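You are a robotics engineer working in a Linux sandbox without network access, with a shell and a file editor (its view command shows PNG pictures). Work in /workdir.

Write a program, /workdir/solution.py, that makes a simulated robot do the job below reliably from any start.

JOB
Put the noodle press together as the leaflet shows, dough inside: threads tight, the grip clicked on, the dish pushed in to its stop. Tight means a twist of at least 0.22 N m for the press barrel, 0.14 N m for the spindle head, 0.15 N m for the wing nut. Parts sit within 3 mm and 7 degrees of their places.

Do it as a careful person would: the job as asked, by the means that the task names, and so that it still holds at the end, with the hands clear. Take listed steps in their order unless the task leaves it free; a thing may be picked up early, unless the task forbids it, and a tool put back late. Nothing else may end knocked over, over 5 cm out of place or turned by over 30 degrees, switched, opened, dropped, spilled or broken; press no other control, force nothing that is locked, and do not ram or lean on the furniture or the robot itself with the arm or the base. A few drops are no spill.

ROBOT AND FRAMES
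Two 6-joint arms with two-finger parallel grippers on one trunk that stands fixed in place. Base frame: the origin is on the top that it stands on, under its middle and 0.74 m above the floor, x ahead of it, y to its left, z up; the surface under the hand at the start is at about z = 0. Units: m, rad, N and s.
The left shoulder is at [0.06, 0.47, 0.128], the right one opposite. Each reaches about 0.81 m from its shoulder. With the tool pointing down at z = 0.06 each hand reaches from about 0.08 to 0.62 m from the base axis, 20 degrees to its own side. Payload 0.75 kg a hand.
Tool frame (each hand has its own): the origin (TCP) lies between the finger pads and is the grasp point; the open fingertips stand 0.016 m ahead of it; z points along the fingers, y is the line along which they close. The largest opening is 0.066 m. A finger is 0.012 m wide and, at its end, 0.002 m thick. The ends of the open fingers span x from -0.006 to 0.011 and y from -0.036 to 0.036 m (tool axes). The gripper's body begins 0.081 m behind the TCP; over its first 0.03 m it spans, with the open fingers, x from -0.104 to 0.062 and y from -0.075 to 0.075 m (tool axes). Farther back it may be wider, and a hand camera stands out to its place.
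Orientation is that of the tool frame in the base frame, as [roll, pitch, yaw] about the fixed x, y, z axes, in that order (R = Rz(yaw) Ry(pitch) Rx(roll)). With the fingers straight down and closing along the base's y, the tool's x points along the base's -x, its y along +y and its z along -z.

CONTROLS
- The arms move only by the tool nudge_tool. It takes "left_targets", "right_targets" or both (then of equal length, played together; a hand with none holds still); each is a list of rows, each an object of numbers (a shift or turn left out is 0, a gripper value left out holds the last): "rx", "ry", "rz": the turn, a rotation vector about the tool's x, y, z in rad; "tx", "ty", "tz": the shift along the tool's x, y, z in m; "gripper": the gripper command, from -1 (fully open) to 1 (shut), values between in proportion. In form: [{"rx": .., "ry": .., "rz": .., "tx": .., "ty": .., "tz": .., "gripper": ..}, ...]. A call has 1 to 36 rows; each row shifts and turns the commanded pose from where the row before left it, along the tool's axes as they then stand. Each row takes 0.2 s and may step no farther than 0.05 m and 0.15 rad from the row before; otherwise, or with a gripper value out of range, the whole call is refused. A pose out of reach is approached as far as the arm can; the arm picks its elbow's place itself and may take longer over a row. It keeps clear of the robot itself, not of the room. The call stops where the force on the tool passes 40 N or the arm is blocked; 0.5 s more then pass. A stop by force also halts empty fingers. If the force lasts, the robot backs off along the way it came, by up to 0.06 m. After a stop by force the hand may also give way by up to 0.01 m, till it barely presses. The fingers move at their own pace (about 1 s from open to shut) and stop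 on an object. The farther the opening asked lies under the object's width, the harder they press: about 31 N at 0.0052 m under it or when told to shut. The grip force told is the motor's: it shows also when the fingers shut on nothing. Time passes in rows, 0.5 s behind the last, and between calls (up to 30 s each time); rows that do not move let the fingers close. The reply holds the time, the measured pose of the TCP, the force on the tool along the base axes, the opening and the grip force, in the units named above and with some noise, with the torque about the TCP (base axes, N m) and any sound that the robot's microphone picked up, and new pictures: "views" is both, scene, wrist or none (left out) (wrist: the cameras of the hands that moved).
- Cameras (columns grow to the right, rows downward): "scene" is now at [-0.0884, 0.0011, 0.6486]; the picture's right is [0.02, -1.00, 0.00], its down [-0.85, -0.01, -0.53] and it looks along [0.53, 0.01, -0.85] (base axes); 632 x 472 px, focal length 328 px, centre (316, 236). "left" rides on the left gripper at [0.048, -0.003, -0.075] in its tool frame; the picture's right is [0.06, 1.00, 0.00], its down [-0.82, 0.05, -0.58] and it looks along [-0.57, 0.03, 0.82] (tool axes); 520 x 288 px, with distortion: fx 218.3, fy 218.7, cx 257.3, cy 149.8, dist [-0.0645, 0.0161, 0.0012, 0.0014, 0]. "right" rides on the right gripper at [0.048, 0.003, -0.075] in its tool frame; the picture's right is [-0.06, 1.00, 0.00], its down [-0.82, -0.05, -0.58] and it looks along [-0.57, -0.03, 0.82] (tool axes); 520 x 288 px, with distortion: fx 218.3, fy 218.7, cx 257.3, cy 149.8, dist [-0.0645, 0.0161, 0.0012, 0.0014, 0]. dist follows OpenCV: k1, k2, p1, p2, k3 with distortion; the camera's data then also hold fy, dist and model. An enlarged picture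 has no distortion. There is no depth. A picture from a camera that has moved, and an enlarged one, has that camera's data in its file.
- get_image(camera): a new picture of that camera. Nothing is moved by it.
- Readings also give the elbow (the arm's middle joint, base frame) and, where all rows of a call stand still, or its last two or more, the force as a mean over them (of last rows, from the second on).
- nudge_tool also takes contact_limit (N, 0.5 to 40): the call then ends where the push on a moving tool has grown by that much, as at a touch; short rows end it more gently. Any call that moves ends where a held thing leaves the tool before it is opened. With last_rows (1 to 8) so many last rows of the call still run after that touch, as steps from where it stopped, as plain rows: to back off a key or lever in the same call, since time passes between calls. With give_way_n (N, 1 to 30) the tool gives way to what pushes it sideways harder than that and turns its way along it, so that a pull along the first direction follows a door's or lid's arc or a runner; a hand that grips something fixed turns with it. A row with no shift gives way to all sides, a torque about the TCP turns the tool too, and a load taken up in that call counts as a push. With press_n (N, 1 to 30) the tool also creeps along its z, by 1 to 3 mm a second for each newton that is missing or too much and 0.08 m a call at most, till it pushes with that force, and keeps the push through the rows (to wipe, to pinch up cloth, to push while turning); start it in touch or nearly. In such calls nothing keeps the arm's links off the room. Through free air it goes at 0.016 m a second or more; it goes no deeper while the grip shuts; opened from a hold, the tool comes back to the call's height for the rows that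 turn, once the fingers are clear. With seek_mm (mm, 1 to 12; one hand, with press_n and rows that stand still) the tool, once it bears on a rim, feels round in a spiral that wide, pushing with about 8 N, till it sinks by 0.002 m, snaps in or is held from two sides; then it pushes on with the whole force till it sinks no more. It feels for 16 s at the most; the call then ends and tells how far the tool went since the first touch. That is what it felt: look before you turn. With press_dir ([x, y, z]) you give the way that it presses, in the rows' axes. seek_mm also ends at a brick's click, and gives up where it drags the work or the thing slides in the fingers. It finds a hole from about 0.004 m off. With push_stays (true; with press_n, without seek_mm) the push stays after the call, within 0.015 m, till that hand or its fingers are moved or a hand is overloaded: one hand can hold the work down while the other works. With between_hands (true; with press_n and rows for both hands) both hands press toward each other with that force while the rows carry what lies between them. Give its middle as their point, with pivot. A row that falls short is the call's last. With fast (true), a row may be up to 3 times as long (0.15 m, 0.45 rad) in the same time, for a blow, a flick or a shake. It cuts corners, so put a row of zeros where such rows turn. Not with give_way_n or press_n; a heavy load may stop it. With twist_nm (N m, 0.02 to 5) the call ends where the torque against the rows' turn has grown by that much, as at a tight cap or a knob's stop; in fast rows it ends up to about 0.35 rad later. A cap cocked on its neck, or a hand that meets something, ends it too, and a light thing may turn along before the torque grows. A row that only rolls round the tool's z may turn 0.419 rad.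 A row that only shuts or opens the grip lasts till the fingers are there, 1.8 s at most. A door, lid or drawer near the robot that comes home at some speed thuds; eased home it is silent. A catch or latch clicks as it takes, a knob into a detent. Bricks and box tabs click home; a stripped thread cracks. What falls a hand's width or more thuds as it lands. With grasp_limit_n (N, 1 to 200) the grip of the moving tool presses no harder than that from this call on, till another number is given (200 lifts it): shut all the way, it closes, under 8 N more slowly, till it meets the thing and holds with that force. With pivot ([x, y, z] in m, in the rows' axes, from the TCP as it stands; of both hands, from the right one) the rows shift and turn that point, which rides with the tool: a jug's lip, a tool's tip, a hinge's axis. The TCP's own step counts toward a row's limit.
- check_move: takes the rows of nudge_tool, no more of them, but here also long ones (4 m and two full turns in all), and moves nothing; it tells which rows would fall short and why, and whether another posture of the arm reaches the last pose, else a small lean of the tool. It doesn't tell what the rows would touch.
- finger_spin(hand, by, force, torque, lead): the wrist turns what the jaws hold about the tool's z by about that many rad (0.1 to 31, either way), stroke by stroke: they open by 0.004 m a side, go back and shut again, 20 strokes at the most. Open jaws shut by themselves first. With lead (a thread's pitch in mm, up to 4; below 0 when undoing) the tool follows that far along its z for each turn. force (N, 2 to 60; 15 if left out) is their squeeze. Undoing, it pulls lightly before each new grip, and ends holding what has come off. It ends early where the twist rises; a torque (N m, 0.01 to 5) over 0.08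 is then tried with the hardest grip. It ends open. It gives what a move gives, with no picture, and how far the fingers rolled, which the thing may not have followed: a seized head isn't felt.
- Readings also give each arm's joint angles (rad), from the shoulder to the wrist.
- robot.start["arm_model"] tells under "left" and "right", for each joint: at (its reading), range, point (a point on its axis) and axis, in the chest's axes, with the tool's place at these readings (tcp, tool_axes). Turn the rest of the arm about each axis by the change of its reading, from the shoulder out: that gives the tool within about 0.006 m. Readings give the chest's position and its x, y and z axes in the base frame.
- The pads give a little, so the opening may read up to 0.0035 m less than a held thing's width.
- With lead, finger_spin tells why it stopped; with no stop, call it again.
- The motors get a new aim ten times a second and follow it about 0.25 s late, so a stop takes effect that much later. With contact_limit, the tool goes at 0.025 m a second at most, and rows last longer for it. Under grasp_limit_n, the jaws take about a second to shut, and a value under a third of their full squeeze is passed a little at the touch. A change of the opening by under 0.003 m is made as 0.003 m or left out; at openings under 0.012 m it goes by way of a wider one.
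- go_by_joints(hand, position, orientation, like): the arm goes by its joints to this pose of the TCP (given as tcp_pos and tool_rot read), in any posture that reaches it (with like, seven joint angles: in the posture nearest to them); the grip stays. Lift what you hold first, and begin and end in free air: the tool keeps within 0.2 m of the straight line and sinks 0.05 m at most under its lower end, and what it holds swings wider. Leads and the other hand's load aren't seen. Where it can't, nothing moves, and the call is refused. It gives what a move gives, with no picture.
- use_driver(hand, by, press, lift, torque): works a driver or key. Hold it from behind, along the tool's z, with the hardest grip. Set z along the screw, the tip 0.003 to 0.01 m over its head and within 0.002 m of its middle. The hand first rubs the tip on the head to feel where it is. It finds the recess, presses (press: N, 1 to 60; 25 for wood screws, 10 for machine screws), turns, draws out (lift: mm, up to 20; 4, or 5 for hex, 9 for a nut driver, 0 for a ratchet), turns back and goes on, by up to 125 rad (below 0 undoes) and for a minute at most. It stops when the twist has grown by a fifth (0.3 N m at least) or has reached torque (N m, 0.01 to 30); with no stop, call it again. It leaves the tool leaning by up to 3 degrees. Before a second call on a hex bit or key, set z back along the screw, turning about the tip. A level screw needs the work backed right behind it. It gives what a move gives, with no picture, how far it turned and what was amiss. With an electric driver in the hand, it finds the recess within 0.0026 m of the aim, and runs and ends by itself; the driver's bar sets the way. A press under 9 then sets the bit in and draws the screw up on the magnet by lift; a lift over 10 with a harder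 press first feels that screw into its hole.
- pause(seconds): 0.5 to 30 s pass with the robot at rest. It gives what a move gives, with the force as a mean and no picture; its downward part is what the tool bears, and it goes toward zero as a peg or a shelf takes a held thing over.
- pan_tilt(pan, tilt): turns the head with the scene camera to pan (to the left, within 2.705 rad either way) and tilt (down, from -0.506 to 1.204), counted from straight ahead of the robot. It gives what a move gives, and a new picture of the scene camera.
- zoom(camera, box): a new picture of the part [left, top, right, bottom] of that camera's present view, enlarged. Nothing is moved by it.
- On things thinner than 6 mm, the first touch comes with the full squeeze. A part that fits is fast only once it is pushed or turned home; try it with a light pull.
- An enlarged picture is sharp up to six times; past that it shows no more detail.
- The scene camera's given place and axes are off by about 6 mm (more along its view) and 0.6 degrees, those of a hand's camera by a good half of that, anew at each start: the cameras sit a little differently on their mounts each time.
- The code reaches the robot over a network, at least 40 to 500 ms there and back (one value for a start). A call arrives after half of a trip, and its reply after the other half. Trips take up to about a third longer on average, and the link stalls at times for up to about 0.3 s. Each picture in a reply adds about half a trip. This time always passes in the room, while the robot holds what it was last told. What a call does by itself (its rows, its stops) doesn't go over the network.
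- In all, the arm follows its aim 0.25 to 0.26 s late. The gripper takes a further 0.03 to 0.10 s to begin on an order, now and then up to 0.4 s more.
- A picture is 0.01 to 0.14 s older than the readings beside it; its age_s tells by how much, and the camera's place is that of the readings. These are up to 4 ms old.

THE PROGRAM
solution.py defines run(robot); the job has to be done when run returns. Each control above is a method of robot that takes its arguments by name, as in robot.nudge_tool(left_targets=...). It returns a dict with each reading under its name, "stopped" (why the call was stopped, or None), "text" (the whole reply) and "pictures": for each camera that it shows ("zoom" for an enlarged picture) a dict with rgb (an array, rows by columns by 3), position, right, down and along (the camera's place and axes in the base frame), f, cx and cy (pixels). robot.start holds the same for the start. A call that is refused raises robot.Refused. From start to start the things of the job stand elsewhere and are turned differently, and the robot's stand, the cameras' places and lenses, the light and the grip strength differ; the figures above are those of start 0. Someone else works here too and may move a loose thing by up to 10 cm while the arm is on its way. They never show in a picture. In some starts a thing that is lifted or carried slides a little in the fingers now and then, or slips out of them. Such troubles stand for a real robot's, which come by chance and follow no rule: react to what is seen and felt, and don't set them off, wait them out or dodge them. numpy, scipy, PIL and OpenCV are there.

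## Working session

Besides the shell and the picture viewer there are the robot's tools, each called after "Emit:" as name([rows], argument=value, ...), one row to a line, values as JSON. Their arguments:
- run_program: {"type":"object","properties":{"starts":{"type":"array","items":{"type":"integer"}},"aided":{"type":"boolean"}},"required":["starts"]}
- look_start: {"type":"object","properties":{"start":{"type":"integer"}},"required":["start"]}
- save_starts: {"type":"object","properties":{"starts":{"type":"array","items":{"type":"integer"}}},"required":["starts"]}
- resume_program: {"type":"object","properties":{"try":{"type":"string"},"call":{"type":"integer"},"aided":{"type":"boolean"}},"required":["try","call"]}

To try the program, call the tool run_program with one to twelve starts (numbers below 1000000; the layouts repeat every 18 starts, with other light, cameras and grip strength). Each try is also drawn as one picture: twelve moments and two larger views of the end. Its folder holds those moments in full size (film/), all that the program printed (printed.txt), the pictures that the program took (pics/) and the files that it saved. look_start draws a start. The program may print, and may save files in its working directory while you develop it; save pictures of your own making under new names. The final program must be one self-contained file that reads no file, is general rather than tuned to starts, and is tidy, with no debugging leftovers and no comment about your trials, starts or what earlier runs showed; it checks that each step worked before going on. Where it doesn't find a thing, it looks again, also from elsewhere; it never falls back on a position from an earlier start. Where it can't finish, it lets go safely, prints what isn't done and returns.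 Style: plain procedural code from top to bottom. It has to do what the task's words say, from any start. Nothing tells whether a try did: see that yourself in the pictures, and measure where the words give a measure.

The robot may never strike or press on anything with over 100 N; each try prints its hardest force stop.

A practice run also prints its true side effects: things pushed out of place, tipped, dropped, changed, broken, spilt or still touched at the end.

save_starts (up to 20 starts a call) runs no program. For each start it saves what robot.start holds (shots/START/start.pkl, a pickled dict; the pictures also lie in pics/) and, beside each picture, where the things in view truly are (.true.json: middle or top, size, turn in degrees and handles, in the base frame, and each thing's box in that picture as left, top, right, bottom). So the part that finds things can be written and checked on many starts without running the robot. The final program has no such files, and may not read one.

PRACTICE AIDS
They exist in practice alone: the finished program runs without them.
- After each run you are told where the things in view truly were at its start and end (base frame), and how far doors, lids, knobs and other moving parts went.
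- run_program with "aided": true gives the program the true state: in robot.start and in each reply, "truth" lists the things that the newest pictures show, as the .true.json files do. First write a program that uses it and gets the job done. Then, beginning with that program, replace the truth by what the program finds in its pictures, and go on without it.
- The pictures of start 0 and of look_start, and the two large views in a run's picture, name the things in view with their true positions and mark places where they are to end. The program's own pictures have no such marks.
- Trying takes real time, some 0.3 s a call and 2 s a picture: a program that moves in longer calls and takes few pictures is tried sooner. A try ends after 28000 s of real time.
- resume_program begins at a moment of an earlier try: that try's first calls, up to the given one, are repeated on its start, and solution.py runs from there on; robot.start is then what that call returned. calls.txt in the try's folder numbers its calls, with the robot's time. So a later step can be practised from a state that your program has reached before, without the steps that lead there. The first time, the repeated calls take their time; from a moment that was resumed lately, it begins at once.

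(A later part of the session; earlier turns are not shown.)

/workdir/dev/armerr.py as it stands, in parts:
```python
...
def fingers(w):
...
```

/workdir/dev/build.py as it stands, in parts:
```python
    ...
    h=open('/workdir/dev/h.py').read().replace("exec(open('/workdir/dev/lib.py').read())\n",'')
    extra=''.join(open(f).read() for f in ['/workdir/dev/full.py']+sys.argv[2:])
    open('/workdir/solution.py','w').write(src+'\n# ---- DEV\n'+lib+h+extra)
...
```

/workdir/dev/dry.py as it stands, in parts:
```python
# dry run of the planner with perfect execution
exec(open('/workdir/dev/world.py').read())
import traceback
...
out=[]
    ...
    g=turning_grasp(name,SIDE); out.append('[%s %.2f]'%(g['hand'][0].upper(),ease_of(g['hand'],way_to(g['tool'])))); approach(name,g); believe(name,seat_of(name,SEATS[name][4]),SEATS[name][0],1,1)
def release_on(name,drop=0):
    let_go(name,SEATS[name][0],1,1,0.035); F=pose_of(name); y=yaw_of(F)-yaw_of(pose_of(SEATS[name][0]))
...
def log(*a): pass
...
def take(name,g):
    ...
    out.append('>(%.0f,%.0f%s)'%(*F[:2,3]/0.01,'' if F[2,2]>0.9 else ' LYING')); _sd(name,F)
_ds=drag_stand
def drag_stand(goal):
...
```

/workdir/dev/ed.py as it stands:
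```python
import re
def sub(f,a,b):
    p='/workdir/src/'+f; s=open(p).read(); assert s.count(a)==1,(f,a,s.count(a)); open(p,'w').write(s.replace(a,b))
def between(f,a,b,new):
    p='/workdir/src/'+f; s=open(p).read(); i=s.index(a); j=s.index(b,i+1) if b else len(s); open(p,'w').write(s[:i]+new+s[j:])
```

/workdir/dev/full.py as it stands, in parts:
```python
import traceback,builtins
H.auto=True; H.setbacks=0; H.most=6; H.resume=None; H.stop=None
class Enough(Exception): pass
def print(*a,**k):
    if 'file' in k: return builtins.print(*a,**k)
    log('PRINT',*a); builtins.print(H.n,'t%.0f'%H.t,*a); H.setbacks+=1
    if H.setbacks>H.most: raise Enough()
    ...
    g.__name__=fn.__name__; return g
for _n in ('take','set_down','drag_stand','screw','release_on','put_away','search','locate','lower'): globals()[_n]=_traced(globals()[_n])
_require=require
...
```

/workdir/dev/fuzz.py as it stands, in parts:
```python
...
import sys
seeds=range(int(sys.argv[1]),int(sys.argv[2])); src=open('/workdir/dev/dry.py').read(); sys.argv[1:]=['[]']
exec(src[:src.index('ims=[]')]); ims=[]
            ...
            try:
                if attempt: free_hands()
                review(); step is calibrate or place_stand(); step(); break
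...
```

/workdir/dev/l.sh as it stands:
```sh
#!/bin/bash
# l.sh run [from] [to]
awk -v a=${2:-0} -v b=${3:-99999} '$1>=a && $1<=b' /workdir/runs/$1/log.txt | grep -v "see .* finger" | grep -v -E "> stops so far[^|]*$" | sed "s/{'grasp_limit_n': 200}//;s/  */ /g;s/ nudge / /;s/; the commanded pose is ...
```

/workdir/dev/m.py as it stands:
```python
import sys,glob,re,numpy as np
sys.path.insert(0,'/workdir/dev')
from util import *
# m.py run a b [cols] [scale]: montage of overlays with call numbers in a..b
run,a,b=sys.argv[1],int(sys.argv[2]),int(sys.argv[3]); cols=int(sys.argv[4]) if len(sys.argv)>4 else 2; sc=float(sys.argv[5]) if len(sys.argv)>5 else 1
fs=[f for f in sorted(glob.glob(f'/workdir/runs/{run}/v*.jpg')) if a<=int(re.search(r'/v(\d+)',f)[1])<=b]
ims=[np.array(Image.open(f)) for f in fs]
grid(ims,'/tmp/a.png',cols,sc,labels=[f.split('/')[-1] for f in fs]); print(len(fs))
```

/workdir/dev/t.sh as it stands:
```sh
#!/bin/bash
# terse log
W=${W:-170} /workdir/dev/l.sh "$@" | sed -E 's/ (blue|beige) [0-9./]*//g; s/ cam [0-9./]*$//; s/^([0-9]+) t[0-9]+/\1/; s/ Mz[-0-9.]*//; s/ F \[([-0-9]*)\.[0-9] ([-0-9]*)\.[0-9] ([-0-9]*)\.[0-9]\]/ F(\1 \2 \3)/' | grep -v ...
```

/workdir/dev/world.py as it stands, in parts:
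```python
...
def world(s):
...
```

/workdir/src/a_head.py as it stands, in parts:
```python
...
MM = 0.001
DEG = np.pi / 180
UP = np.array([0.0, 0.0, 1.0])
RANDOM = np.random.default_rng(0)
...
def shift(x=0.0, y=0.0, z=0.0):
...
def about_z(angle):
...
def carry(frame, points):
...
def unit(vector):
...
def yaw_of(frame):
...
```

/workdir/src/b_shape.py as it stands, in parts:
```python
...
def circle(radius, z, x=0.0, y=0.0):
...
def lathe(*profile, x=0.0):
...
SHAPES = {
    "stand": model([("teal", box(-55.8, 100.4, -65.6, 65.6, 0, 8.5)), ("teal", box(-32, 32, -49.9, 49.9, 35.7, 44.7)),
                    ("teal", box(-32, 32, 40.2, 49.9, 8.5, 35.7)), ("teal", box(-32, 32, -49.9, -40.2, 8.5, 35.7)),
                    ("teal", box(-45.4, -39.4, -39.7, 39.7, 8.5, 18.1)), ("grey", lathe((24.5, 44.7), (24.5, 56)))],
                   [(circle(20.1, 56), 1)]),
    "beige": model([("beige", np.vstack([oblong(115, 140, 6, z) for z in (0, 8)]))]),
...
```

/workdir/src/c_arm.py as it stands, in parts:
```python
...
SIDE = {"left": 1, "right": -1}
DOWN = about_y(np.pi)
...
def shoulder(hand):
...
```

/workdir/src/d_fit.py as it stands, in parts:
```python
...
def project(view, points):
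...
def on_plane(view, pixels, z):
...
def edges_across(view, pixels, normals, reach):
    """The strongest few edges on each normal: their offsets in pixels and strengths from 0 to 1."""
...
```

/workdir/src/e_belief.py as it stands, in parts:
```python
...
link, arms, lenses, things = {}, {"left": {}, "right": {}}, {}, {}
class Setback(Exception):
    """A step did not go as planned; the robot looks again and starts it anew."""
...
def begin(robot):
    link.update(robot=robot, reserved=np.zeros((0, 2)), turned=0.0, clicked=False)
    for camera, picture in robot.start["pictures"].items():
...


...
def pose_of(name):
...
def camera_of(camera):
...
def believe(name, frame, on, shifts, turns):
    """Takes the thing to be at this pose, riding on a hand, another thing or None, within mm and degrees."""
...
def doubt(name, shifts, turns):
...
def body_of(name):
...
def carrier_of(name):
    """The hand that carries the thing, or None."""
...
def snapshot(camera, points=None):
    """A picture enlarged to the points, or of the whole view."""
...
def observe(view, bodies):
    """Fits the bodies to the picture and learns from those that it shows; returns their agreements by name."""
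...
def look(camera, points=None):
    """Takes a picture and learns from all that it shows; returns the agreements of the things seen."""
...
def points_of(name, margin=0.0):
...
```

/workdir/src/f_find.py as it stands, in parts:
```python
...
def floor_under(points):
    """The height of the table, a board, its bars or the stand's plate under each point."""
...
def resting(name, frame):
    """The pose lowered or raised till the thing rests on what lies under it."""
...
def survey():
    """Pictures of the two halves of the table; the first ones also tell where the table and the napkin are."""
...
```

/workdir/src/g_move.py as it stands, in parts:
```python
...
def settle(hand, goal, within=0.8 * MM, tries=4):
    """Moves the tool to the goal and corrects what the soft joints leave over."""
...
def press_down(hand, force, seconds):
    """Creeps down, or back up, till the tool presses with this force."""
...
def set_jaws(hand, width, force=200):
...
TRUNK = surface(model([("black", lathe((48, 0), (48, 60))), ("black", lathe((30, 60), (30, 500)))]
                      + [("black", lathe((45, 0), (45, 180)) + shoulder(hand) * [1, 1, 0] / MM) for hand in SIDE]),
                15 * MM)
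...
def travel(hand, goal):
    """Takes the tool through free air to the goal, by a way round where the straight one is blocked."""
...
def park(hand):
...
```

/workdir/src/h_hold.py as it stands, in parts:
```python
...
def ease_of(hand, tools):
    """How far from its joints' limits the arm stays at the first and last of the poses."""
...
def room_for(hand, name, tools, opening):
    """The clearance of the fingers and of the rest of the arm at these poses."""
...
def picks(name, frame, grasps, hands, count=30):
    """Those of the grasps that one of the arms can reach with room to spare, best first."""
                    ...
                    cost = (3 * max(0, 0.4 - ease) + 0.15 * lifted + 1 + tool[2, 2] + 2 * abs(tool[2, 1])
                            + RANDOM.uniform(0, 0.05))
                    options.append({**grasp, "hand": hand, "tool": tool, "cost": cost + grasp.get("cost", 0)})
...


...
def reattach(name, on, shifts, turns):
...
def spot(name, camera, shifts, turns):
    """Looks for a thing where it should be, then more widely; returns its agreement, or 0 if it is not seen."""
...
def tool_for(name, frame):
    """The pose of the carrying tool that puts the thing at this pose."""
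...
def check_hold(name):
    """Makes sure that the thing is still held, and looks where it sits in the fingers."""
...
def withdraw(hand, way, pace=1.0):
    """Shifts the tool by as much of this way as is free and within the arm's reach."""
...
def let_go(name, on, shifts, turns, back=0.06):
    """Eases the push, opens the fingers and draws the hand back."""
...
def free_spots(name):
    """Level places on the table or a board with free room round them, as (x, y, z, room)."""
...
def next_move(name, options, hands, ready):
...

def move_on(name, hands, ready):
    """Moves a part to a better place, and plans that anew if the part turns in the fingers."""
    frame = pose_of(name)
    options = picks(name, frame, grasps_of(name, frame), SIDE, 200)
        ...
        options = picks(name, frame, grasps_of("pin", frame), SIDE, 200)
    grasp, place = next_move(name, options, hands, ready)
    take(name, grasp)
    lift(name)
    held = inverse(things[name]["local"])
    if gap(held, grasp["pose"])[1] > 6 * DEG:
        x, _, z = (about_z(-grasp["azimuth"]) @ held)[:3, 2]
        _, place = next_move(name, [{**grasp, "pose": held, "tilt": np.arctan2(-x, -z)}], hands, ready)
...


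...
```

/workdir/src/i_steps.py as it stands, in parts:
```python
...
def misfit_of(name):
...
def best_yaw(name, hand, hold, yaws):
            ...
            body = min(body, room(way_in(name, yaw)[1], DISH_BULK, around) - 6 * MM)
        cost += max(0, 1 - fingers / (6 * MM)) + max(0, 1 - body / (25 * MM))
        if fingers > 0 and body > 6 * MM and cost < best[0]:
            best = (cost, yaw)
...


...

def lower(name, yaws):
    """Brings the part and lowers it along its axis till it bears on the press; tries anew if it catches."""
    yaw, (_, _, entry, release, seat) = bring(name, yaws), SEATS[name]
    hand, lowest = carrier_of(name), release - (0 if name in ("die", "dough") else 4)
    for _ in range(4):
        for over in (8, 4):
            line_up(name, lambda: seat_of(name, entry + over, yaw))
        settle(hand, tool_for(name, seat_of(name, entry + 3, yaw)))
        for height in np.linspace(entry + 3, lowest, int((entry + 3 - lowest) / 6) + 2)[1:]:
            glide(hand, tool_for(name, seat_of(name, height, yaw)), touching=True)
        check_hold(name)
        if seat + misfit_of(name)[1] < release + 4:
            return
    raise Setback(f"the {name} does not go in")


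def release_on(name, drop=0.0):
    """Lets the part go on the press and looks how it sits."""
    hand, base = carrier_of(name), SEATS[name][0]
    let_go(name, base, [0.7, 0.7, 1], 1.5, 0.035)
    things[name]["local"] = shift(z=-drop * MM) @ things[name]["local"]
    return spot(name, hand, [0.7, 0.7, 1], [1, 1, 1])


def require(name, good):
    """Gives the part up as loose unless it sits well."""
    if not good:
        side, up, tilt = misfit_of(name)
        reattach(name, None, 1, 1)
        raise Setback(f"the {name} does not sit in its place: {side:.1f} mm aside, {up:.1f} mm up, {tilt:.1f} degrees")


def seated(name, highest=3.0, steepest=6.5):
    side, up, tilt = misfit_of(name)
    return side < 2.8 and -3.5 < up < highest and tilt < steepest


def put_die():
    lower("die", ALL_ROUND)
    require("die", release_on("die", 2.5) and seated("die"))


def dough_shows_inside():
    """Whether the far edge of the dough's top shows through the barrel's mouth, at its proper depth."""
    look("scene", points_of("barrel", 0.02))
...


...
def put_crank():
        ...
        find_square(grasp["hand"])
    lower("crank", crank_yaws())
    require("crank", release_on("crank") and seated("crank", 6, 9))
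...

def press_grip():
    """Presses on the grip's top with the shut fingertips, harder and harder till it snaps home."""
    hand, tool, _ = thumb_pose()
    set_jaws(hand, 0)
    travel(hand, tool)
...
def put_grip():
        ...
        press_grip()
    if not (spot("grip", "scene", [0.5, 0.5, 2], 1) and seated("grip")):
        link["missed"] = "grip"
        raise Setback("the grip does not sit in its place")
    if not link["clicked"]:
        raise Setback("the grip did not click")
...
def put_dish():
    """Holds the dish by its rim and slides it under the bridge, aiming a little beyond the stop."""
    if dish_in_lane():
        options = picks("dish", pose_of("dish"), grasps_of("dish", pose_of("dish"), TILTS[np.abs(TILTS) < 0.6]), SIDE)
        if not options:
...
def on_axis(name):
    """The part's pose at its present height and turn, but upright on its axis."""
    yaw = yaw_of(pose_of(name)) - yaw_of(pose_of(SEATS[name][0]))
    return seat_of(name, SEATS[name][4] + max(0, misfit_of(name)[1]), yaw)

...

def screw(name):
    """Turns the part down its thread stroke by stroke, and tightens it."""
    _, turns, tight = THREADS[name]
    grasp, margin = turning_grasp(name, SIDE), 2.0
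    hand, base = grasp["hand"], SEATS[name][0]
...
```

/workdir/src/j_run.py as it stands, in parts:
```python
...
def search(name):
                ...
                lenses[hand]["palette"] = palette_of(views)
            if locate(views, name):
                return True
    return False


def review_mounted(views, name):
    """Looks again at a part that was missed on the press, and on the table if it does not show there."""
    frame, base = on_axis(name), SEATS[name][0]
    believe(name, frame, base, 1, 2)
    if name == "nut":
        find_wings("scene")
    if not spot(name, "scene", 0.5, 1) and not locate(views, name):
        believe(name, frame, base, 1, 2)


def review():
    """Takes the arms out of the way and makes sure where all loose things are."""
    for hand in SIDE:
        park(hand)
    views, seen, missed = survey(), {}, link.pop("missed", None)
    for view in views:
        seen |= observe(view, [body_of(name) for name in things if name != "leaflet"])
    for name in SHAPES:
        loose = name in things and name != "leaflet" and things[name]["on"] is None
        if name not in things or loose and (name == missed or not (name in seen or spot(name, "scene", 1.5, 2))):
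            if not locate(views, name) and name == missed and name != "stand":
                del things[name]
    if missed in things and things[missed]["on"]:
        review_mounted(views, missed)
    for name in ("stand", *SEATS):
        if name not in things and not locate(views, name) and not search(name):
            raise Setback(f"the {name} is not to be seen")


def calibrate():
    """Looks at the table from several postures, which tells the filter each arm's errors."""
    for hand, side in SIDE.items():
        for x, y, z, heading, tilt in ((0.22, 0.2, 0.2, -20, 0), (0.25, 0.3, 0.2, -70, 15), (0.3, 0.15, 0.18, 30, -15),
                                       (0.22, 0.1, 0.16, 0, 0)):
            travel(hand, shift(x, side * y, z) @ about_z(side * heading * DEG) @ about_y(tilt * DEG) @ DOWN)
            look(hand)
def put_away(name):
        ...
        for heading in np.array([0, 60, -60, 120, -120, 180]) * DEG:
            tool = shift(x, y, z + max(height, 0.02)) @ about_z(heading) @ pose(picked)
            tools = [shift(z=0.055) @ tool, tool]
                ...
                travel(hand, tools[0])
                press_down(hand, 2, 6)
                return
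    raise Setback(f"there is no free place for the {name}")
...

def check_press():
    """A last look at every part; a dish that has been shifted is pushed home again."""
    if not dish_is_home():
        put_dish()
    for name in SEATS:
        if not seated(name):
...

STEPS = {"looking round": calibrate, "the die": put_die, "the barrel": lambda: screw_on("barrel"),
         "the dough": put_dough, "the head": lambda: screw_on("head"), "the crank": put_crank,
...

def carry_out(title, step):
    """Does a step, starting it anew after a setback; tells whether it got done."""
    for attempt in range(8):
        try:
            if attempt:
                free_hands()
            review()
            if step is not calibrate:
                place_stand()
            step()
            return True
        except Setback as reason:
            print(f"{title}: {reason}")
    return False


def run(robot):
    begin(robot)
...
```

View /tmp/a.png

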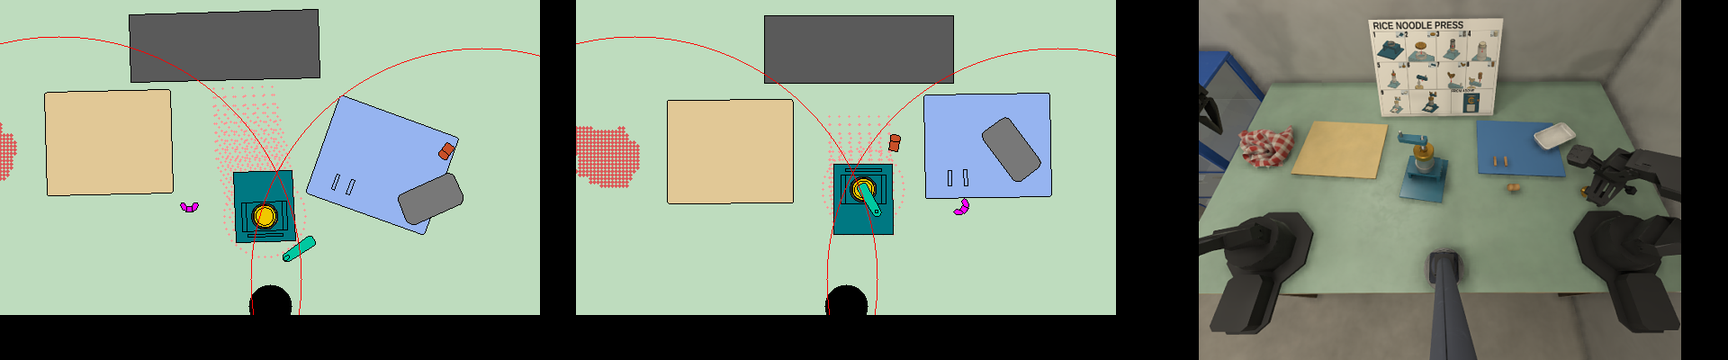

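```bash
cd /workdir && grep -E "DO |PRINT|STEP|MISFIT" runs/040_start15/log.txt | awk '$1>255 && $1<302' | cut -c1-120; W=150 dev/t.sh 040_start15 283 302 | grep -v finger | cut -c1-140; echo; W=150 dev/t.sh 040_start17 345 361 | grep -v finger | cut -c1-140; grep -E "DO |PRINT|STEP|MISFIT" runs/040_start17/log.txt | awk '$1>360' | cut -c1-120; python dev/m.py 040_start15 275 302 4 0.6
```

```text
282 t609 STEP the crank
293 t631   DO lower crank 
293 t631   DO take crank L-55 c3.7
301 t653 PRINT the crank: the crank is not where it was

283 L 30 [243.2 502.3 279.3] z[0.8 -1.5]v yaw-180 F(5 -1 4) w66.0/0 
285 see scene stand 0.63/1.0 head 0.79/1.3 barrel 0.67/1.0
285 see scene stand 0.60/0.2 dish 0.76/0.2 head 0.89/0.1 barrel 0.61/0.2 crank 0.75/0.1 grip 0.80/0.1 nut 0.73/0.1
286 L 1 [242.7 502.6 279.0] z[0.9 -1.5]v yaw-180 F(5 -0 4) w66.0/0 
287 L 22 [305.0 49.1 148.4] z[-0.1 1.2]v yaw126 F(-6 9 -2) w66.0/0 
288 L 3 [306.1 47.8 148.1] z[0.2 0.8]v yaw126 F(-0 1 0) w66.0/0 
289 see left stand 0.50/0.6 dish 0.76/2.2 head 0.59/0.9 barrel 0.78/0.7 crank 0.74/1.0
291 L 8 [306.6 48.7 148.2] z[0.1 1.0]v yaw103 F(-1 3 -0) w66.0/0 
292 see left stand 0.74/0.3 dish 0.84/0.9 head 0.61/0.5 barrel 0.74/0.3 crank 0.74/0.4 grip 0.55/0.9 nut 0.60/1.1
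293 DO lower crank 
293 DO take crank L-55 c3.7
294 L 1 [306.5 49.0 148.5] z[-0.1 1.0]v yaw103 F(-2 2 -0) w28.1/0 
295 L 36 [281.2 -97.1 417.4] z[-21.9 -51.5]v yaw-60 F(-6 6 -4) w28.1/0 
296 L 13 [389.2 -31.4 64.8] z[-19.1 -34.0]v yaw-69 F(-0 -0 3) w28.1/0 
297 L 4 [392.8 -31.2 68.0] z[-18.9 -34.0]v yaw-69 F(-3 1 -4) w28.1/0 
298 see left crank 0.78/1.1
299 L 8 [382.1 -54.5 41.1] z[-18.0 -34.7]v yaw-69 F(-7 9 2) w28.1/0 
301 PRINT the crank: the crank is not where it was
302 L 1 [383.5 -56.1 41.9] z[-17.7 -34.9]v yaw-69 F(2 -1 1) w46.0/0 



345 see right stand 0.76/0.5 head 0.89/0.4 crank 0.84/0.6
345 MISFIT crank [0.3 1.8 2.3] True
345 STEP the wing nut
346 R 23 [247.8 -501.3 275.9] z[-0.1 2.1]v yaw180 F(5 1 5) w39.2/0 
348 see scene stand 0.56/0.2 head 0.81/0.3 barrel 0.84/0.2 crank 0.80/1.3 nut 0.81/0.1
348 see scene stand 0.56/0.1 dish 0.81/0.1 head 0.81/0.0 barrel 0.83/0.0 crank 0.93/0.1
349 see scene dish 0.76/0.2
350 see scene dish 0.76/0.1 grip 0.79/6.7
350 DO lower nut 
350 DO take nut L-110 c5.1
351 L 1 [247.1 502.2 277.1] z[-0.1 -0.3]v yaw-179 F(4 -1 2) w49.0/0 
352 L 19 [181.4 204.7 85.0] z[16.3 -18.9]v yaw84 F(0 -1 2) w49.0/0 
353 L 4 [178.4 203.4 87.2] z[16.1 -19.2]v yaw83 F(1 -0 -5) w49.0/0 
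354 see left nut 0.81/0.8
355 L 7 [187.7 187.3 53.2] z[16.2 -19.8]v yaw83 F(-1 -0 4) w49.0/0 
356 see left nut 0.82/1.3
357 L 6 [198.0 174.2 31.6] z[16.7 -20.1]v yaw83 F(-1 3 4) w49.0/0 
358 L 4 [196.6 176.6 28.0] z[16.0 -20.0]v yaw82 F(0 -1 4) w49.0/0 
359 L 4 [196.6 176.6 25.4] z[16.4 -20.1]v yaw82 F(-4 8 21) w49.0/0 
360 L 1 {grasp_limit_n: 4} [191.4 176.1 22.9] z[15.9 -20.4]v yaw82 F(-7 9 10) w32.6/1 
361 L 4 [191.2 176.5 26.2] z[15.9 -20.4]v yaw82 F(0 -0 -3) w32.0/0 

361 t752 PRINT the wing nut: the nut is not between the fingers
368 t760   DO lower nut 
368 t760   DO take nut L-70 c3.0
398 t824   DO release_on nut
402 t830   MISFIT nut [0.2 6.7 0.4] True
402 t830   DO screw nut
511 t1087 STEP the grip
514 t1093   DO lower grip 
514 t1093   DO take grip R+45 c0.8
543 t1147   DO release_on grip
547 t1153   MISFIT grip [1.3 -4.2 1.8] False
547 t1153 PRINT the grip: the grip does not sit in its place: 1.3 mm aside, -4.2 mm up, 1.8 degrees
552 t1163   DO lower grip 
552 t1163   DO take grip L+0 c0.3
582 t1218   DO release_on grip
586 t1225   MISFIT grip [0.5 1.1 0.9] True
598 t1265 STEP the dish
600 t1265   DO take dish R-15 c1.4
641 t1349   MISFIT dish [0.6 0.0 0.2] True
641 t1349 STEP the last look
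643 t1349 PRINT The noodle press is put together.
6
```

View /tmp/a.png

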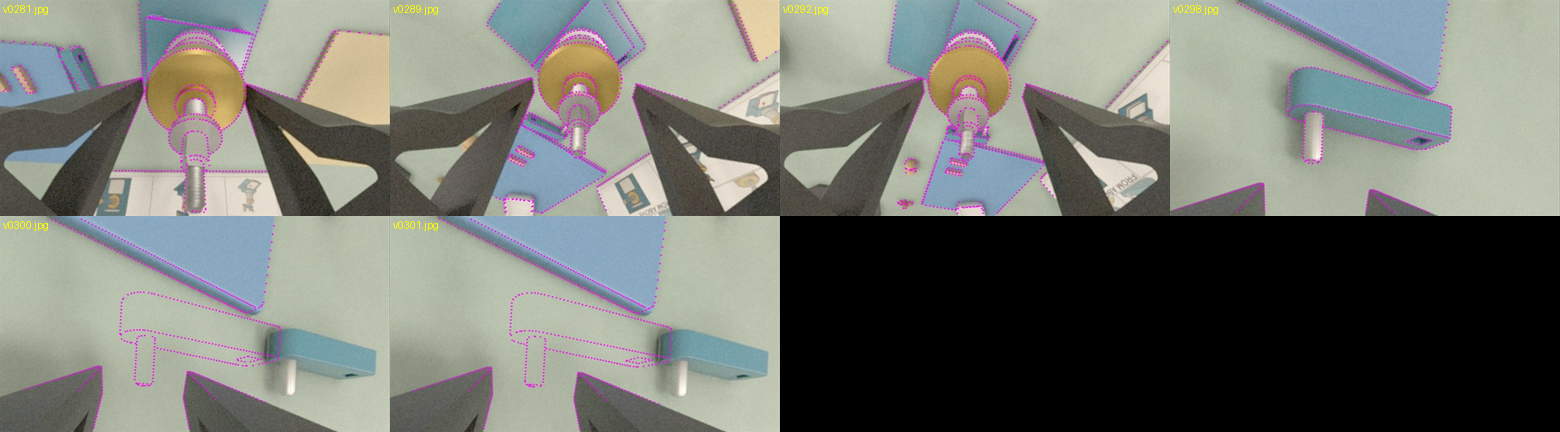

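```bash
cd /workdir && pkill -f dev/fuzz.py; rm -rf old/src5; cp -r src old/src5; python - <<'E'
exec(open('/workdir/dev/ed.py').read())
# arm bases
sub('g_move.py','lathe((45, 0), (45, 180))','lathe((100, 0), (100, 150), (40, 250))')
# variety
sub('e_belief.py','turned=0.0, clicked=False)','turned=0.0, clicked=False, variety=0.05)')
sub('h_hold.py','''                            + RANDOM.uniform(0, 0.05))''','''                            + RANDOM.uniform(0, link["variety"]))''')
sub('i_steps.py','''        cost += max(0, 1 - fingers / (6 * MM)) + max(0, 1 - body / (25 * MM))
''','''        cost += max(0, 1 - fingers / (6 * MM)) + max(0, 1 - body / (25 * MM)) + RANDOM.uniform(0, link["variety"] / 2)
''')
between('j_run.py','def carry_out(title, step):','\n\n\ndef run','''def carry_out(title, step):
    """Does a step, starting it anew after a setback and varying it if that recurs; tells whether it got done."""
    reasons = []
    while len(reasons) < 10:
        try:
            link["variety"] = 0.05 + 0.8 * (len(reasons) - len(set(reasons)))
            if reasons:
                free_hands()
            review()
            if step is not calibrate:
                place_stand()
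            step()
            return True
        except Setback as reason:
            print(f"{title}: {reason}")
            reasons.append(str(reason))
    return False''')
# put away
sub('j_run.py','''                press_down(hand, 2, 6)
''','''                glide(hand, shift(z=5 * MM) @ tool, 0.5, touching=True)
                press_down(hand, 3, 2)
''')
sub('j_run.py','shift(x, y, z + max(height, 0.02))','shift(x, y, z + max(height, 0.017))')
# search
sub('j_run.py','''            if locate(views, name):
                return True
    return False''','''            if locate(views, name):
                withdraw(hand, 0.06 * unit((pose_of(name) - pose_of(hand))[:3, 3]) + 0.03 * pose_of(hand)[:3, 1])
                if spot(name, hand, 2, 3) > 0.6:
                    return True
                del things[name]
    return False''')
between('j_run.py','def review_mounted','\n\n\ndef calibrate','''def review_mounted(views, name):
    """Decides whether a doubtful part sits on its seat, sits askew where it was last seen, or is gone from there."""
    base, options = SEATS[name][0], []
    for frame, odds in ((pose_of(name), 0), (on_axis(name), 0.04)):
        believe(name, frame, base, 0.5, 1)
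        if name == "nut" and odds:
            find_wings("scene")
        options.append((spot(name, "scene", [0.7, 0.7, 1.5], 2) + odds, pose_of(name)))
    score, frame = max(options, key=lambda option: option[0])
    believe(name, frame, base, 0.7, 1.5)
    if score < 0.55 and (locate(views, name) or score < 0.45 and search(name)):
        return
    believe(name, frame, base, 0.7, 1.5)
    if not mounted(name) and link["turned"] < np.pi:
        reattach(name, None, 1, 1)


def review():
    """Takes the arms out of the way and makes sure where all loose things are."""
    for hand in SIDE:
        park(hand)
    views, seen, missed = survey(), {}, link.pop("missed", None)
    for view in views:
        seen |= observe(view, [body_of(name) for name in things if name != "leaflet"])
    on_press = missed in SEATS and missed in things and (things[missed]["on"] or pose_of(missed)[2, 3] > 0.045)
    for name in SHAPES:
        loose = name in things and name != "leaflet" and things[name]["on"] is None
        if name == missed and on_press:
            review_mounted(views, name)
        elif name not in things or loose and (name == missed or not (name in seen or spot(name, "scene", 1.5, 2))):
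            if not locate(views, name) and name == missed and name != "stand":
                del things[name]
    for name in ("stand", *SEATS):
        if name not in things and not locate(views, name) and not search(name):
            raise Setback(f"the {name} is not to be seen")''')
between('i_steps.py','def lower(name, yaws):','\ndef dough_shows_inside','''def lower(name, yaws):
    """Brings the part and lowers it along its axis till it bears on the press.

    Where it catches, the next tries are turned a little and lie nearer or farther along the camera's line of sight.
    """
    yaw, (_, _, entry, release, seat) = bring(name, yaws), SEATS[name]
    hand, lowest = carrier_of(name), release - (0 if name in ("die", "dough") else 4)
    sight = unit((pose_of(name) - camera_of(hand)[0])[:3, 3] * [1, 1, 0])

    def place(height):
        return shift(*1.7 * MM * offset * sight) @ seat_of(name, height, yaw + 3 * DEG * offset)

    for attempt, offset in enumerate((0, 0, 1, -1, 2, -2)):
        line_up(name, lambda: place(entry + 8))
        if attempt:
            doubt(name, 0.7, 0.5)
            look("scene", points_of(name, 0.04))
        line_up(name, lambda: place(entry + 4))
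        settle(hand, tool_for(name, place(entry + 3)))
        for height in np.linspace(entry + 3, lowest, int((entry + 3 - lowest) / 6) + 2)[1:]:
            glide(hand, tool_for(name, place(height)), touching=True)
        check_hold(name)
        if seat + misfit_of(name)[1] < release + 4:
            return
    raise Setback(f"the {name} does not go in")


def release_on(name):
    """Lets the part go on the press and looks how it sits."""
    hand, (base, _, _, release, seat) = carrier_of(name), SEATS[name]
    let_go(name, base, 1, 1, 0.035)
    yaw = yaw_of(pose_of(name)) - yaw_of(pose_of(base))
    believe(name, seat_of(name, seat if name == "die" else release, yaw), base, [0.7, 0.7, 1], 1.5)
    return spot(name, hand, [0.7, 0.7, 1], 1)


def require(name, good):
    """Has the part looked at again unless it sits well."""
    if not good:
        link["missed"] = name
        raise Setback(f"the {name} does not seem to sit in its place")


def seated(name, highest=3.0, steepest=6.5):
    side, up, tilt = misfit_of(name)
    return side < 2.8 and -3.5 < up < highest and tilt < steepest


def mounted(name):
    """Whether the part sits as it should before it is fastened; the crank droops till then."""
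    return seated(name, 6, 9) if name == "crank" else seated(name, 3 if name in ("die", "dish") else 11)


def put_on(name, yaws=ALL_ROUND):
    """Sets a part on the press, unless it is there already."""
    if things[name]["on"] is None and not mounted(name):
        lower(name, yaws)
        require(name, release_on(name) and mounted(name))
    reattach(name, SEATS[name][0], 0.7, 1)

''')
between('i_steps.py','''    lower("crank", crank_yaws())''','\n\n\ndef press_grip','''    put_on("crank", crank_yaws())''')
sub('i_steps.py','''    if not (spot("grip", "scene", [0.5, 0.5, 2], 1) and seated("grip")):
        link["missed"] = "grip"
        raise Setback("the grip does not sit in its place")
''','''    require("grip", spot("grip", "scene", [0.5, 0.5, 2], 1) and seated("grip"))
''')
sub('i_steps.py','''    if dish_in_lane():
        options = picks("dish"''','''    if dish_is_home():
        return
    if dish_in_lane():
        options = picks("dish"''')
sub('i_steps.py','''    yaw = yaw_of(pose_of(name)) - yaw_of(pose_of(SEATS[name][0]))
    return seat_of(name, SEATS[name][4] + max(0, misfit_of(name)[1]), yaw)''','''    base, _, _, release, seat = SEATS[name]
    height = np.clip(seat + misfit_of(name)[1], seat, release + 1.5 * (name in THREADS))
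    return seat_of(name, height, yaw_of(pose_of(name)) - yaw_of(pose_of(base)))''')
sub('i_steps.py','''    screw(name)
    if name == "nut":
        believe("crank", on_axis("crank") @ shift(z=-max(0, misfit_of("crank")[1]) * MM), "head", 0.5, [1, 1, 4])''','''    screw(name)
    link["turned"] = 0.0
    if name == "nut":
        believe("crank", on_axis("crank"), "head", 0.5, [1, 1, 4])''')
sub('j_run.py','"the die": put_die,','"the die": lambda: put_on("die"),')
between('j_run.py','def check_press():','\n\n\nSTEPS','''def check_press():
    """A last look at every part; a dish that has been shifted is pushed home again."""
    put_dish()
    for name in SEATS:
        require(name, seated(name))''')
# shove
sub('h_hold.py','''def move_on(name, hands, ready):
    """Moves a part to a better place, and plans that anew if the part turns in the fingers."""
''','''def shove(name):
    """Pushes a part that cannot be taken where it lies toward open ground, with the shut fingertips."""
    points, spots, options = points_of(name), free_spots(name), []
    middle = (points.min(0) + points.max(0)) / 2 * [1, 1, 0]
    spots = spots[np.min([np.linalg.norm(spots[:, :2] - shoulder(hand)[:2], axis=1) for hand in SIDE], 0) > 0.25]
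    for heading in np.arange(0, 360, 15) * DEG:
        way = about_z(heading)[:3, 0]
        start, end = middle - (((middle - points) @ way).max() + 0.014) * way, middle + 0.03 * way
        heights = floor_under(np.vstack([np.linspace(start, end + 0.025 * way, 9) + offset for offset in circle(8 * MM, 0)]))
        cost = np.linalg.norm(spots[:, :2] - end[:2], axis=1).min() + 5 * (heights.max() - points[:, 2].min())
        for hand in SIDE:
            for spin in np.arange(4) * np.pi / 2:
                tools = [shift(*place[:2], heights.max() + up) @ about_z(heading + spin) @ DOWN
                         for place, up in ((start, 0.08), (start, 0.02), (middle, 0.02), (end, 0.02))]
                if ease_of(hand, tools) > 0.05 and min(room_for(hand, name, tools, 0)) > 5 * MM:
                    options.append((cost + RANDOM.uniform(0, link["variety"] / 30), hand, tools))
    if options and pose_of(name)[2, 3] < 0.045:
        _, hand, tools = min(options, key=lambda option: option[0])
        set_jaws(hand, 0)
        travel(hand, tools[0])
        look(hand)
        settle(hand, tools[1], 2 * MM, 3)
        glide(hand, tools[-1], 0.3, touching=True)
        withdraw(hand, 0.06 * UP)
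        link["missed"] = name


def move_on(name, hands, ready):
    """Moves a part to a better place, and plans that anew if the part turns in the fingers."""
''')
sub('h_hold.py','''    grasp, place = next_move(name, options, hands, ready)
    take(name, grasp)''','''    try:
        grasp, place = next_move(name, options, hands, ready)
    except Setback:
        shove(name)
        raise
    take(name, grasp)''')
s=open('dev/dry.py').read()
s=s.replace("def release_on(name,drop=0):","def release_on(name):").replace("_ds=drag_stand","""_sh=shove
def shove(name):
    global glide
    g0=glide; seen=[]
    def glide(hand,goal,*a,**k): seen.append((pose_of(hand),goal,k)); g0(hand,goal,*a,**k)
    try: _sh(name)
    finally: glide=g0
    link.pop('missed',None)
    for a,b,k in seen:
        if k.get('touching'):
            d=(b-a)[:3,3]; d=d-0.01*unit(d); believe(name,resting(name,shift(*d)@pose_of(name)),None,1,1); out.append('SHOVE(%.0f,%.0f)'%tuple(d[:2]/MM))
_ds=drag_stand""")
open('dev/dry.py','w').write(s)
s=open('dev/world.py').read().replace("clicked=False)","clicked=False,variety=0.05)"); open('dev/world.py','w').write(s)
s=open('dev/full.py').read().replace("'locate','lower')","'locate','lower','shove','review_mounted')").replace("H.most=6","H.most=9"); open('dev/full.py','w').write(s)
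s=open('dev/fuzz.py').read().replace("                if attempt: free_hands()","                link['variety']=0.05+0.8*max(0,attempt-1)\n                if attempt: free_hands()"); open('dev/fuzz.py','w').write(s)
E
sed -n '/^def dough_shows_inside/,/^def find_square/p' src/i_steps.py | head -3; grep -n "put_die\|release_on(" src/*.py
(python dev/fuzz.py 35 36 > /tmp/f1.txt 2>&1 & python dev/fuzz.py 45 46 > /tmp/f2.txt 2>&1; wait); cat /tmp/f1.txt /tmp/f2.txt
```

```text
def dough_shows_inside():
    """Whether the far edge of the dough's top shows through the barrel's mouth, at its proper depth."""
    look("scene", points_of("barrel", 0.02))
src/i_steps.py:317:def release_on(name):
src/i_steps.py:347:        require(name, release_on(name) and mounted(name))
35 L17 ok | 34s
45 L9 {nut@21,-27 lying} {dish@35,-37} {head@31,16 lying} crank:R+0(0.8)>(49,-48) stand:R-15(0.3)>(260,-37 +0 gap72) die:L+0(0.4) {barrel@30,24} barrel:L-15(0.2) [R 0.32] dough:L+15(0.7) {head@21,9 lying} head:L-90(1.9) [R 0.32] crank:R+0(0.0) SHOVE(-13,49) !!! the wing nut: no arm can move the nut on nut:R-90(1.2) [R 0.37] {grip@36,-5 lying} grip:L+70(1.8) dish:R+30(1.8) | 44s
```

```bash
cd /workdir && python - <<'E'
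exec(open('/workdir/dev/ed.py').read())
between('i_steps.py','def dough_shows_inside():','\n\n\ndef find_square','''def dough_is_inside():
    """Whether the far edge of the dough's top shows through the barrel's mouth, at its proper depth."""
    before = pose_of("dough")
    believe("dough", seat_of("dough", SEATS["dough"][4]), "barrel", 0.5, 0.5)
    look("scene", points_of("barrel", 0.02))
    view, frame = snapshot("scene", points_of("barrel")), pose_of("barrel")
    pixels = project(view, carry(frame, circle(19.5, 54) * MM))
    mouth = carry(frame, [0, 0, 75 * MM])
    shown = np.linalg.norm(on_plane(view, pixels, mouth[2]) - mouth, axis=1) < 20 * MM
    normals = unit(np.roll(pixels, 1, 0) - np.roll(pixels, -1, 0))[:, ::-1] * [1, -1]
    offsets, strengths = edges_across(view, pixels[shown], normals[shown], 6)
    log("dough score", (strengths * np.exp(-0.5 * (offsets / 3) ** 2)).max(1).mean())
    if (strengths * np.exp(-0.5 * (offsets / 3) ** 2)).max(1).mean() > 0.2:
        return True
    believe("dough", before, None, [1, 1, 5], 4)
    return False


def put_dough():
    if pose_of("dough")[2, 3] > 0.045 and dough_is_inside():
        return
    lower("dough", ALL_ROUND)
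    hand = carrier_of("dough")
    let_go("dough", None, [1, 1, 5], 4, 0.035)
    park(hand)
    if not dough_is_inside() and (spot("dough", "scene", [0.5, 0.5, 3], 2) or locate(survey(), "dough")):
        raise Setback("the dough is not down in the barrel")
    believe("dough", seat_of("dough", SEATS["dough"][4]), "barrel", 0.5, 0.5)''')
sub('j_run.py','''    for name in SEATS:
        require(name, seated(name))''','''    for name in ("barrel", "head", "crank", "nut", "grip"):
        if not seated(name):
            raise Setback(f"the {name} does not sit in its place")''')
sub('j_run.py','A last look at every part;','A last look at the parts that show;')
sub('j_run.py','''        except Setback as reason:
            print(f"{title}''','''        except (Setback, ValueError) as reason:
            print(f"{title}''')
s=open('dev/dry.py').read().replace("def dough_shows_inside()","def dough_is_inside()"); open('dev/dry.py','w').write(s)
s=open('dev/full.py').read().replace("log('PRINT',*a);","log('PRINT',*a); sys.exc_info()[0] is ValueError and log(traceback.format_exc());").replace("import traceback,builtins","import traceback,builtins,sys"); open('dev/full.py','w').write(s)
E
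python dev/build.py dev; python dev/dry.py "[3]"; (nohup sh -c 'python dev/dry.py "range(0,18)" > /tmp/d0.txt 2>&1; python dev/fuzz.py 100 160 > /tmp/fuzz0.txt 2>&1' >/dev/null 2>&1 &)
```

```text
2360 lines
3 stand:R+0(0.0)>(245,-25 +0 gap20) die:L+30(0.5) barrel:L+0(0.1) [R 0.25] dough:L+15(0.8) head:L-50(0.9) [R 0.30] crank:R+0(0.2)>(50,-51) crank:R+0(0.1) nut:R+90(1.2) [R 0.35] grip:R-70(1.9) dish:R-15(1.5) | 43s ['the die 22s', 'the crank 7s']
```

Emit:
run_program(starts=[18,19,20,21])

```text
start 18: the program ran to its end; ended at 1334 s after 704 calls; force stops 0; side effects: press dish is still touched; picture: runs/041_start18/film.png
truly, at the start (base frame, m): noodle press stand middle [0.419, -0.041, 0.028], turned -96.0 degrees; noodle die middle [0.396, 0.175, 0.013], turned 13.0 degrees; dough roll middle [0.338, 0.42, 0.027], turned 34.0 degrees; crank middle [0.376, -0.182, 0.025], turned -9.0 degrees; noodle dish middle [0.542, -0.417, 0.01], turned 153.0 degrees; press barrel middle [0.342, 0.29, 0.046], turned 86.0 degrees; spindle head middle [0.434, 0.331, 0.037], turned 147.0 degrees; wing nut middle [0.574, -0.302, 0.009], turned -91.0 degrees; crank grip middle [0.23, -0.181, 0.015], turned 140.0 degrees; beige prep board middle [0.402, 0.286, 0.004], turned -94.0 degrees; blue prep board middle [0.339, -0.323, 0.008], turned -86.0 degrees; noodle press leaflet middle [0.639, -0.028, 0.133], turned -90.0 degrees; napkin middle [0.394, 0.553, 0.019], its own corners [[0.389, 0.567, 0.001], [0.329, 0.482, 0.001], [0.484, 0.516, 0.001], [0.448, 0.68, -0.017]], 23% lying open
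truly, at the end (base frame, m): noodle press stand middle [0.252, -0.024, 0.028], turned -113.0 degrees; noodle die middle [0.273, -0.032, 0.057], turned 89.0 degrees; dough roll middle [0.271, -0.034, 0.081], turned -21.0 degrees; crank middle [0.287, -0.056, 0.174], turned -57.0 degrees; noodle dish middle [0.596, -0.357, 0.045], turned 153.0 degrees; press barrel middle [0.272, -0.033, 0.082], turned 156.0 degrees; spindle head middle [0.272, -0.033, 0.143], turned 33.0 degrees; wing nut middle [0.272, -0.033, 0.183], turned 24.0 degrees; crank grip middle [0.303, -0.081, 0.189], turned -122.0 degrees; blue prep board middle [0.339, -0.323, 0.008], turned -86.0 degrees; napkin middle [0.394, 0.553, 0.019], its own corners [[0.389, 0.567, 0.001], [0.329, 0.482, 0.001], [0.484, 0.516, 0.001], [0.448, 0.68, -0.017]], 23% lying open; noodle press leaflet middle [0.639, -0.028, 0.133], turned -90.0 degrees; beige prep board middle [0.402, 0.286, 0.004], turned -94.0 degrees
65 t146 the die: stopped in row 7 (left hand): the held thing left the tool; the commanded pose is now the measured one
219 t428 the head: stopped in row 7 (left hand): the held thing left the tool; the commanded pose is now the measured one
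559 t1080 the dish: the dish cannot be put on as it is held
582 t1118 the dish: the dish cannot be put on as it is held
604 t1157 the dish: the dish cannot be put on as it is held
620 t1188 the dish: the dish is not where it was
636 t1215 the dish: the dish cannot be put on as it is held
657 t1252 the dish: the dish cannot be put on as it is held
681 t1294 the dish: the dish cannot be put on as it is held
704 t1334 the dish: the dish cannot be put on as it is held

start 19: the program ran to its end; ended at 1342 s after 606 calls; force stops 0; side effects: none; picture: runs/041_start19/film.png
truly, at the start (base frame, m): noodle press stand middle [0.321, 0.012, 0.028], turned -84.0 degrees; noodle die middle [0.372, 0.355, 0.013], turned 10.0 degrees; dough roll middle [0.107, 0.249, 0.019], turned 68.0 degrees; crank middle [0.293, 0.148, 0.022], turned 60.0 degrees; noodle dish middle [0.229, -0.415, 0.016], turned -13.0 degrees; press barrel middle [0.287, 0.362, 0.036], turned -41.0 degrees; spindle head middle [0.349, 0.272, 0.049], turned 87.0 degrees; wing nut middle [0.347, -0.108, 0.016], turned 146.0 degrees; crank grip middle [0.215, -0.107, 0.016], turned 49.0 degrees; noodle press leaflet middle [0.548, 0.038, 0.133], turned -89.0 degrees; blue prep board middle [0.266, -0.251, 0.008], turned -87.0 degrees; beige prep board middle [0.302, 0.32, 0.004], turned -93.0 degrees
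truly, at the end (base frame, m): noodle press stand middle [0.248, 0.039, 0.028], turned -81.0 degrees; noodle die middle [0.27, 0.042, 0.057], turned -103.0 degrees; crank middle [0.292, 0.06, 0.174], turned 39.0 degrees; noodle dish middle [0.247, 0.039, 0.018], turned -81.0 degrees; press barrel middle [0.27, 0.042, 0.082], turned 112.0 degrees; spindle head middle [0.27, 0.042, 0.143], turned -49.0 degrees; wing nut middle [0.27, 0.042, 0.182], turned -171.0 degrees; crank grip middle [0.314, 0.078, 0.189], turned 94.0 degrees; napkin middle [0.294, 0.603, 0.019], its own corners [[0.289, 0.617, 0.001], [0.229, 0.532, 0.001], [0.384, 0.566, 0.001], [0.348, 0.73, -0.017]], 23% lying open; beige prep board middle [0.302, 0.32, 0.004], turned -93.0 degrees; blue prep board middle [0.266, -0.251, 0.008], turned -86.0 degrees
429 t928 the wing nut: the nut is not to be seen on its thread
606 t1340 The noodle press is put together.

start 20: the program ran to its end; ended at 1093 s after 584 calls; force stops 0; side effects: none; picture: runs/041_start20/film.png
truly, at the start (base frame, m): noodle press stand middle [0.392, 0.032, 0.028], turned -95.0 degrees; noodle die middle [0.213, 0.285, 0.009], turned 72.0 degrees; dough roll middle [0.352, 0.182, 0.019], turned 10.0 degrees; crank middle [0.197, 0.177, 0.017], turned -143.0 degrees; noodle dish middle [0.305, -0.345, 0.018], turned -163.0 degrees; press barrel middle [0.348, 0.416, 0.036], turned -118.0 degrees; spindle head middle [0.396, 0.32, 0.049], turned 88.0 degrees; wing nut middle [0.379, -0.141, 0.017], turned 172.0 degrees; crank grip middle [0.196, -0.102, 0.011], turned 135.0 degrees; blue prep board middle [0.355, -0.205, 0.008], turned -94.0 degrees; beige prep board middle [0.348,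 0.367, 0.004], turned -92.0 degrees; noodle press leaflet middle [0.6, 0.089, 0.133], turned -90.0 degrees
truly, at the end (base frame, m): noodle press stand middle [0.256, 0.036, 0.028], turned -102.0 degrees; dough roll middle [0.278, 0.031, 0.081], turned -45.0 degrees; crank middle [0.299, 0.049, 0.174], turned 38.0 degrees; noodle dish middle [0.255, 0.037, 0.018], turned 78.0 degrees; press barrel middle [0.278, 0.032, 0.082], turned -165.0 degrees; spindle head middle [0.278, 0.032, 0.143], turned -142.0 degrees; wing nut middle [0.278, 0.032, 0.183], turned 75.0 degrees; crank grip middle [0.322, 0.067, 0.189], turned 162.0 degrees; napkin middle [0.344, 0.653, 0.019], its own corners [[0.339, 0.667, 0.001], [0.279, 0.582, 0.001], [0.434, 0.616, 0.001], [0.398, 0.78, -0.017]], 23% lying open; beige prep board middle [0.348, 0.367, 0.004], turned -92.0 degrees; blue prep board middle [0.355, -0.205, 0.008], turned -94.0 degrees
335 t612 the wing nut: the nut is not between the fingers
533 t1005 the dish: the dish is not where it was
584 t1092 The noodle press is put together.

start 21: the program ran to its end; ended at 1139 s after 598 calls; force stops 0; side effects: none; picture: runs/041_start21/film.png
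truly, at the start (base frame, m): noodle press stand middle [0.384, -0.098, 0.028], turned -72.0 degrees; noodle die middle [0.154, 0.337, 0.005], turned 101.0 degrees; dough roll middle [0.286, 0.121, 0.027], turned -132.0 degrees; crank middle [0.253, -0.279, 0.028], turned 170.0 degrees; noodle dish middle [0.274, -0.362, 0.018], turned -90.0 degrees; press barrel middle [0.293, 0.212, 0.046], turned 85.0 degrees; spindle head middle [0.375, 0.215, 0.037], turned -157.0 degrees; wing nut middle [0.402, -0.572, 0.009], turned -121.0 degrees; crank grip middle [0.484, -0.386, 0.011], turned -78.0 degrees; blue prep board middle [0.335, -0.35, 0.008], turned -89.0 degrees; beige prep board middle [0.353, 0.207, 0.004], turned -95.0 degrees; noodle press leaflet middle [0.593, -0.075, 0.133], turned -90.0 degrees
truly, at the end (base frame, m): noodle press stand middle [0.219, -0.044, 0.028], turned -63.0 degrees; crank middle [0.224, -0.01, 0.174], turned 122.0 degrees; noodle dish middle [0.217, -0.044, 0.018], turned 117.0 degrees; press barrel middle [0.239, -0.034, 0.082], turned -176.0 degrees; spindle head middle [0.239, -0.034, 0.143], turned 34.0 degrees; wing nut middle [0.239, -0.034, 0.183], turned 165.0 degrees; crank grip middle [0.208, 0.014, 0.189], turned -114.0 degrees; napkin middle [0.343, 0.503, 0.019], its own corners [[0.338, 0.517, 0.001], [0.279, 0.432, 0.001], [0.434, 0.466, 0.001], [0.398, 0.63, -0.017]], 23% lying open; blue prep board middle [0.322, -0.357, 0.008], turned -87.0 degrees; beige prep board middle [0.353, 0.207, 0.004], turned -95.0 degrees
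551 t1059 the dish: stopped in row 7 (right hand): the held thing left the tool; the commanded pose is now the measured one
598 t1138 The noodle press is put together.
```

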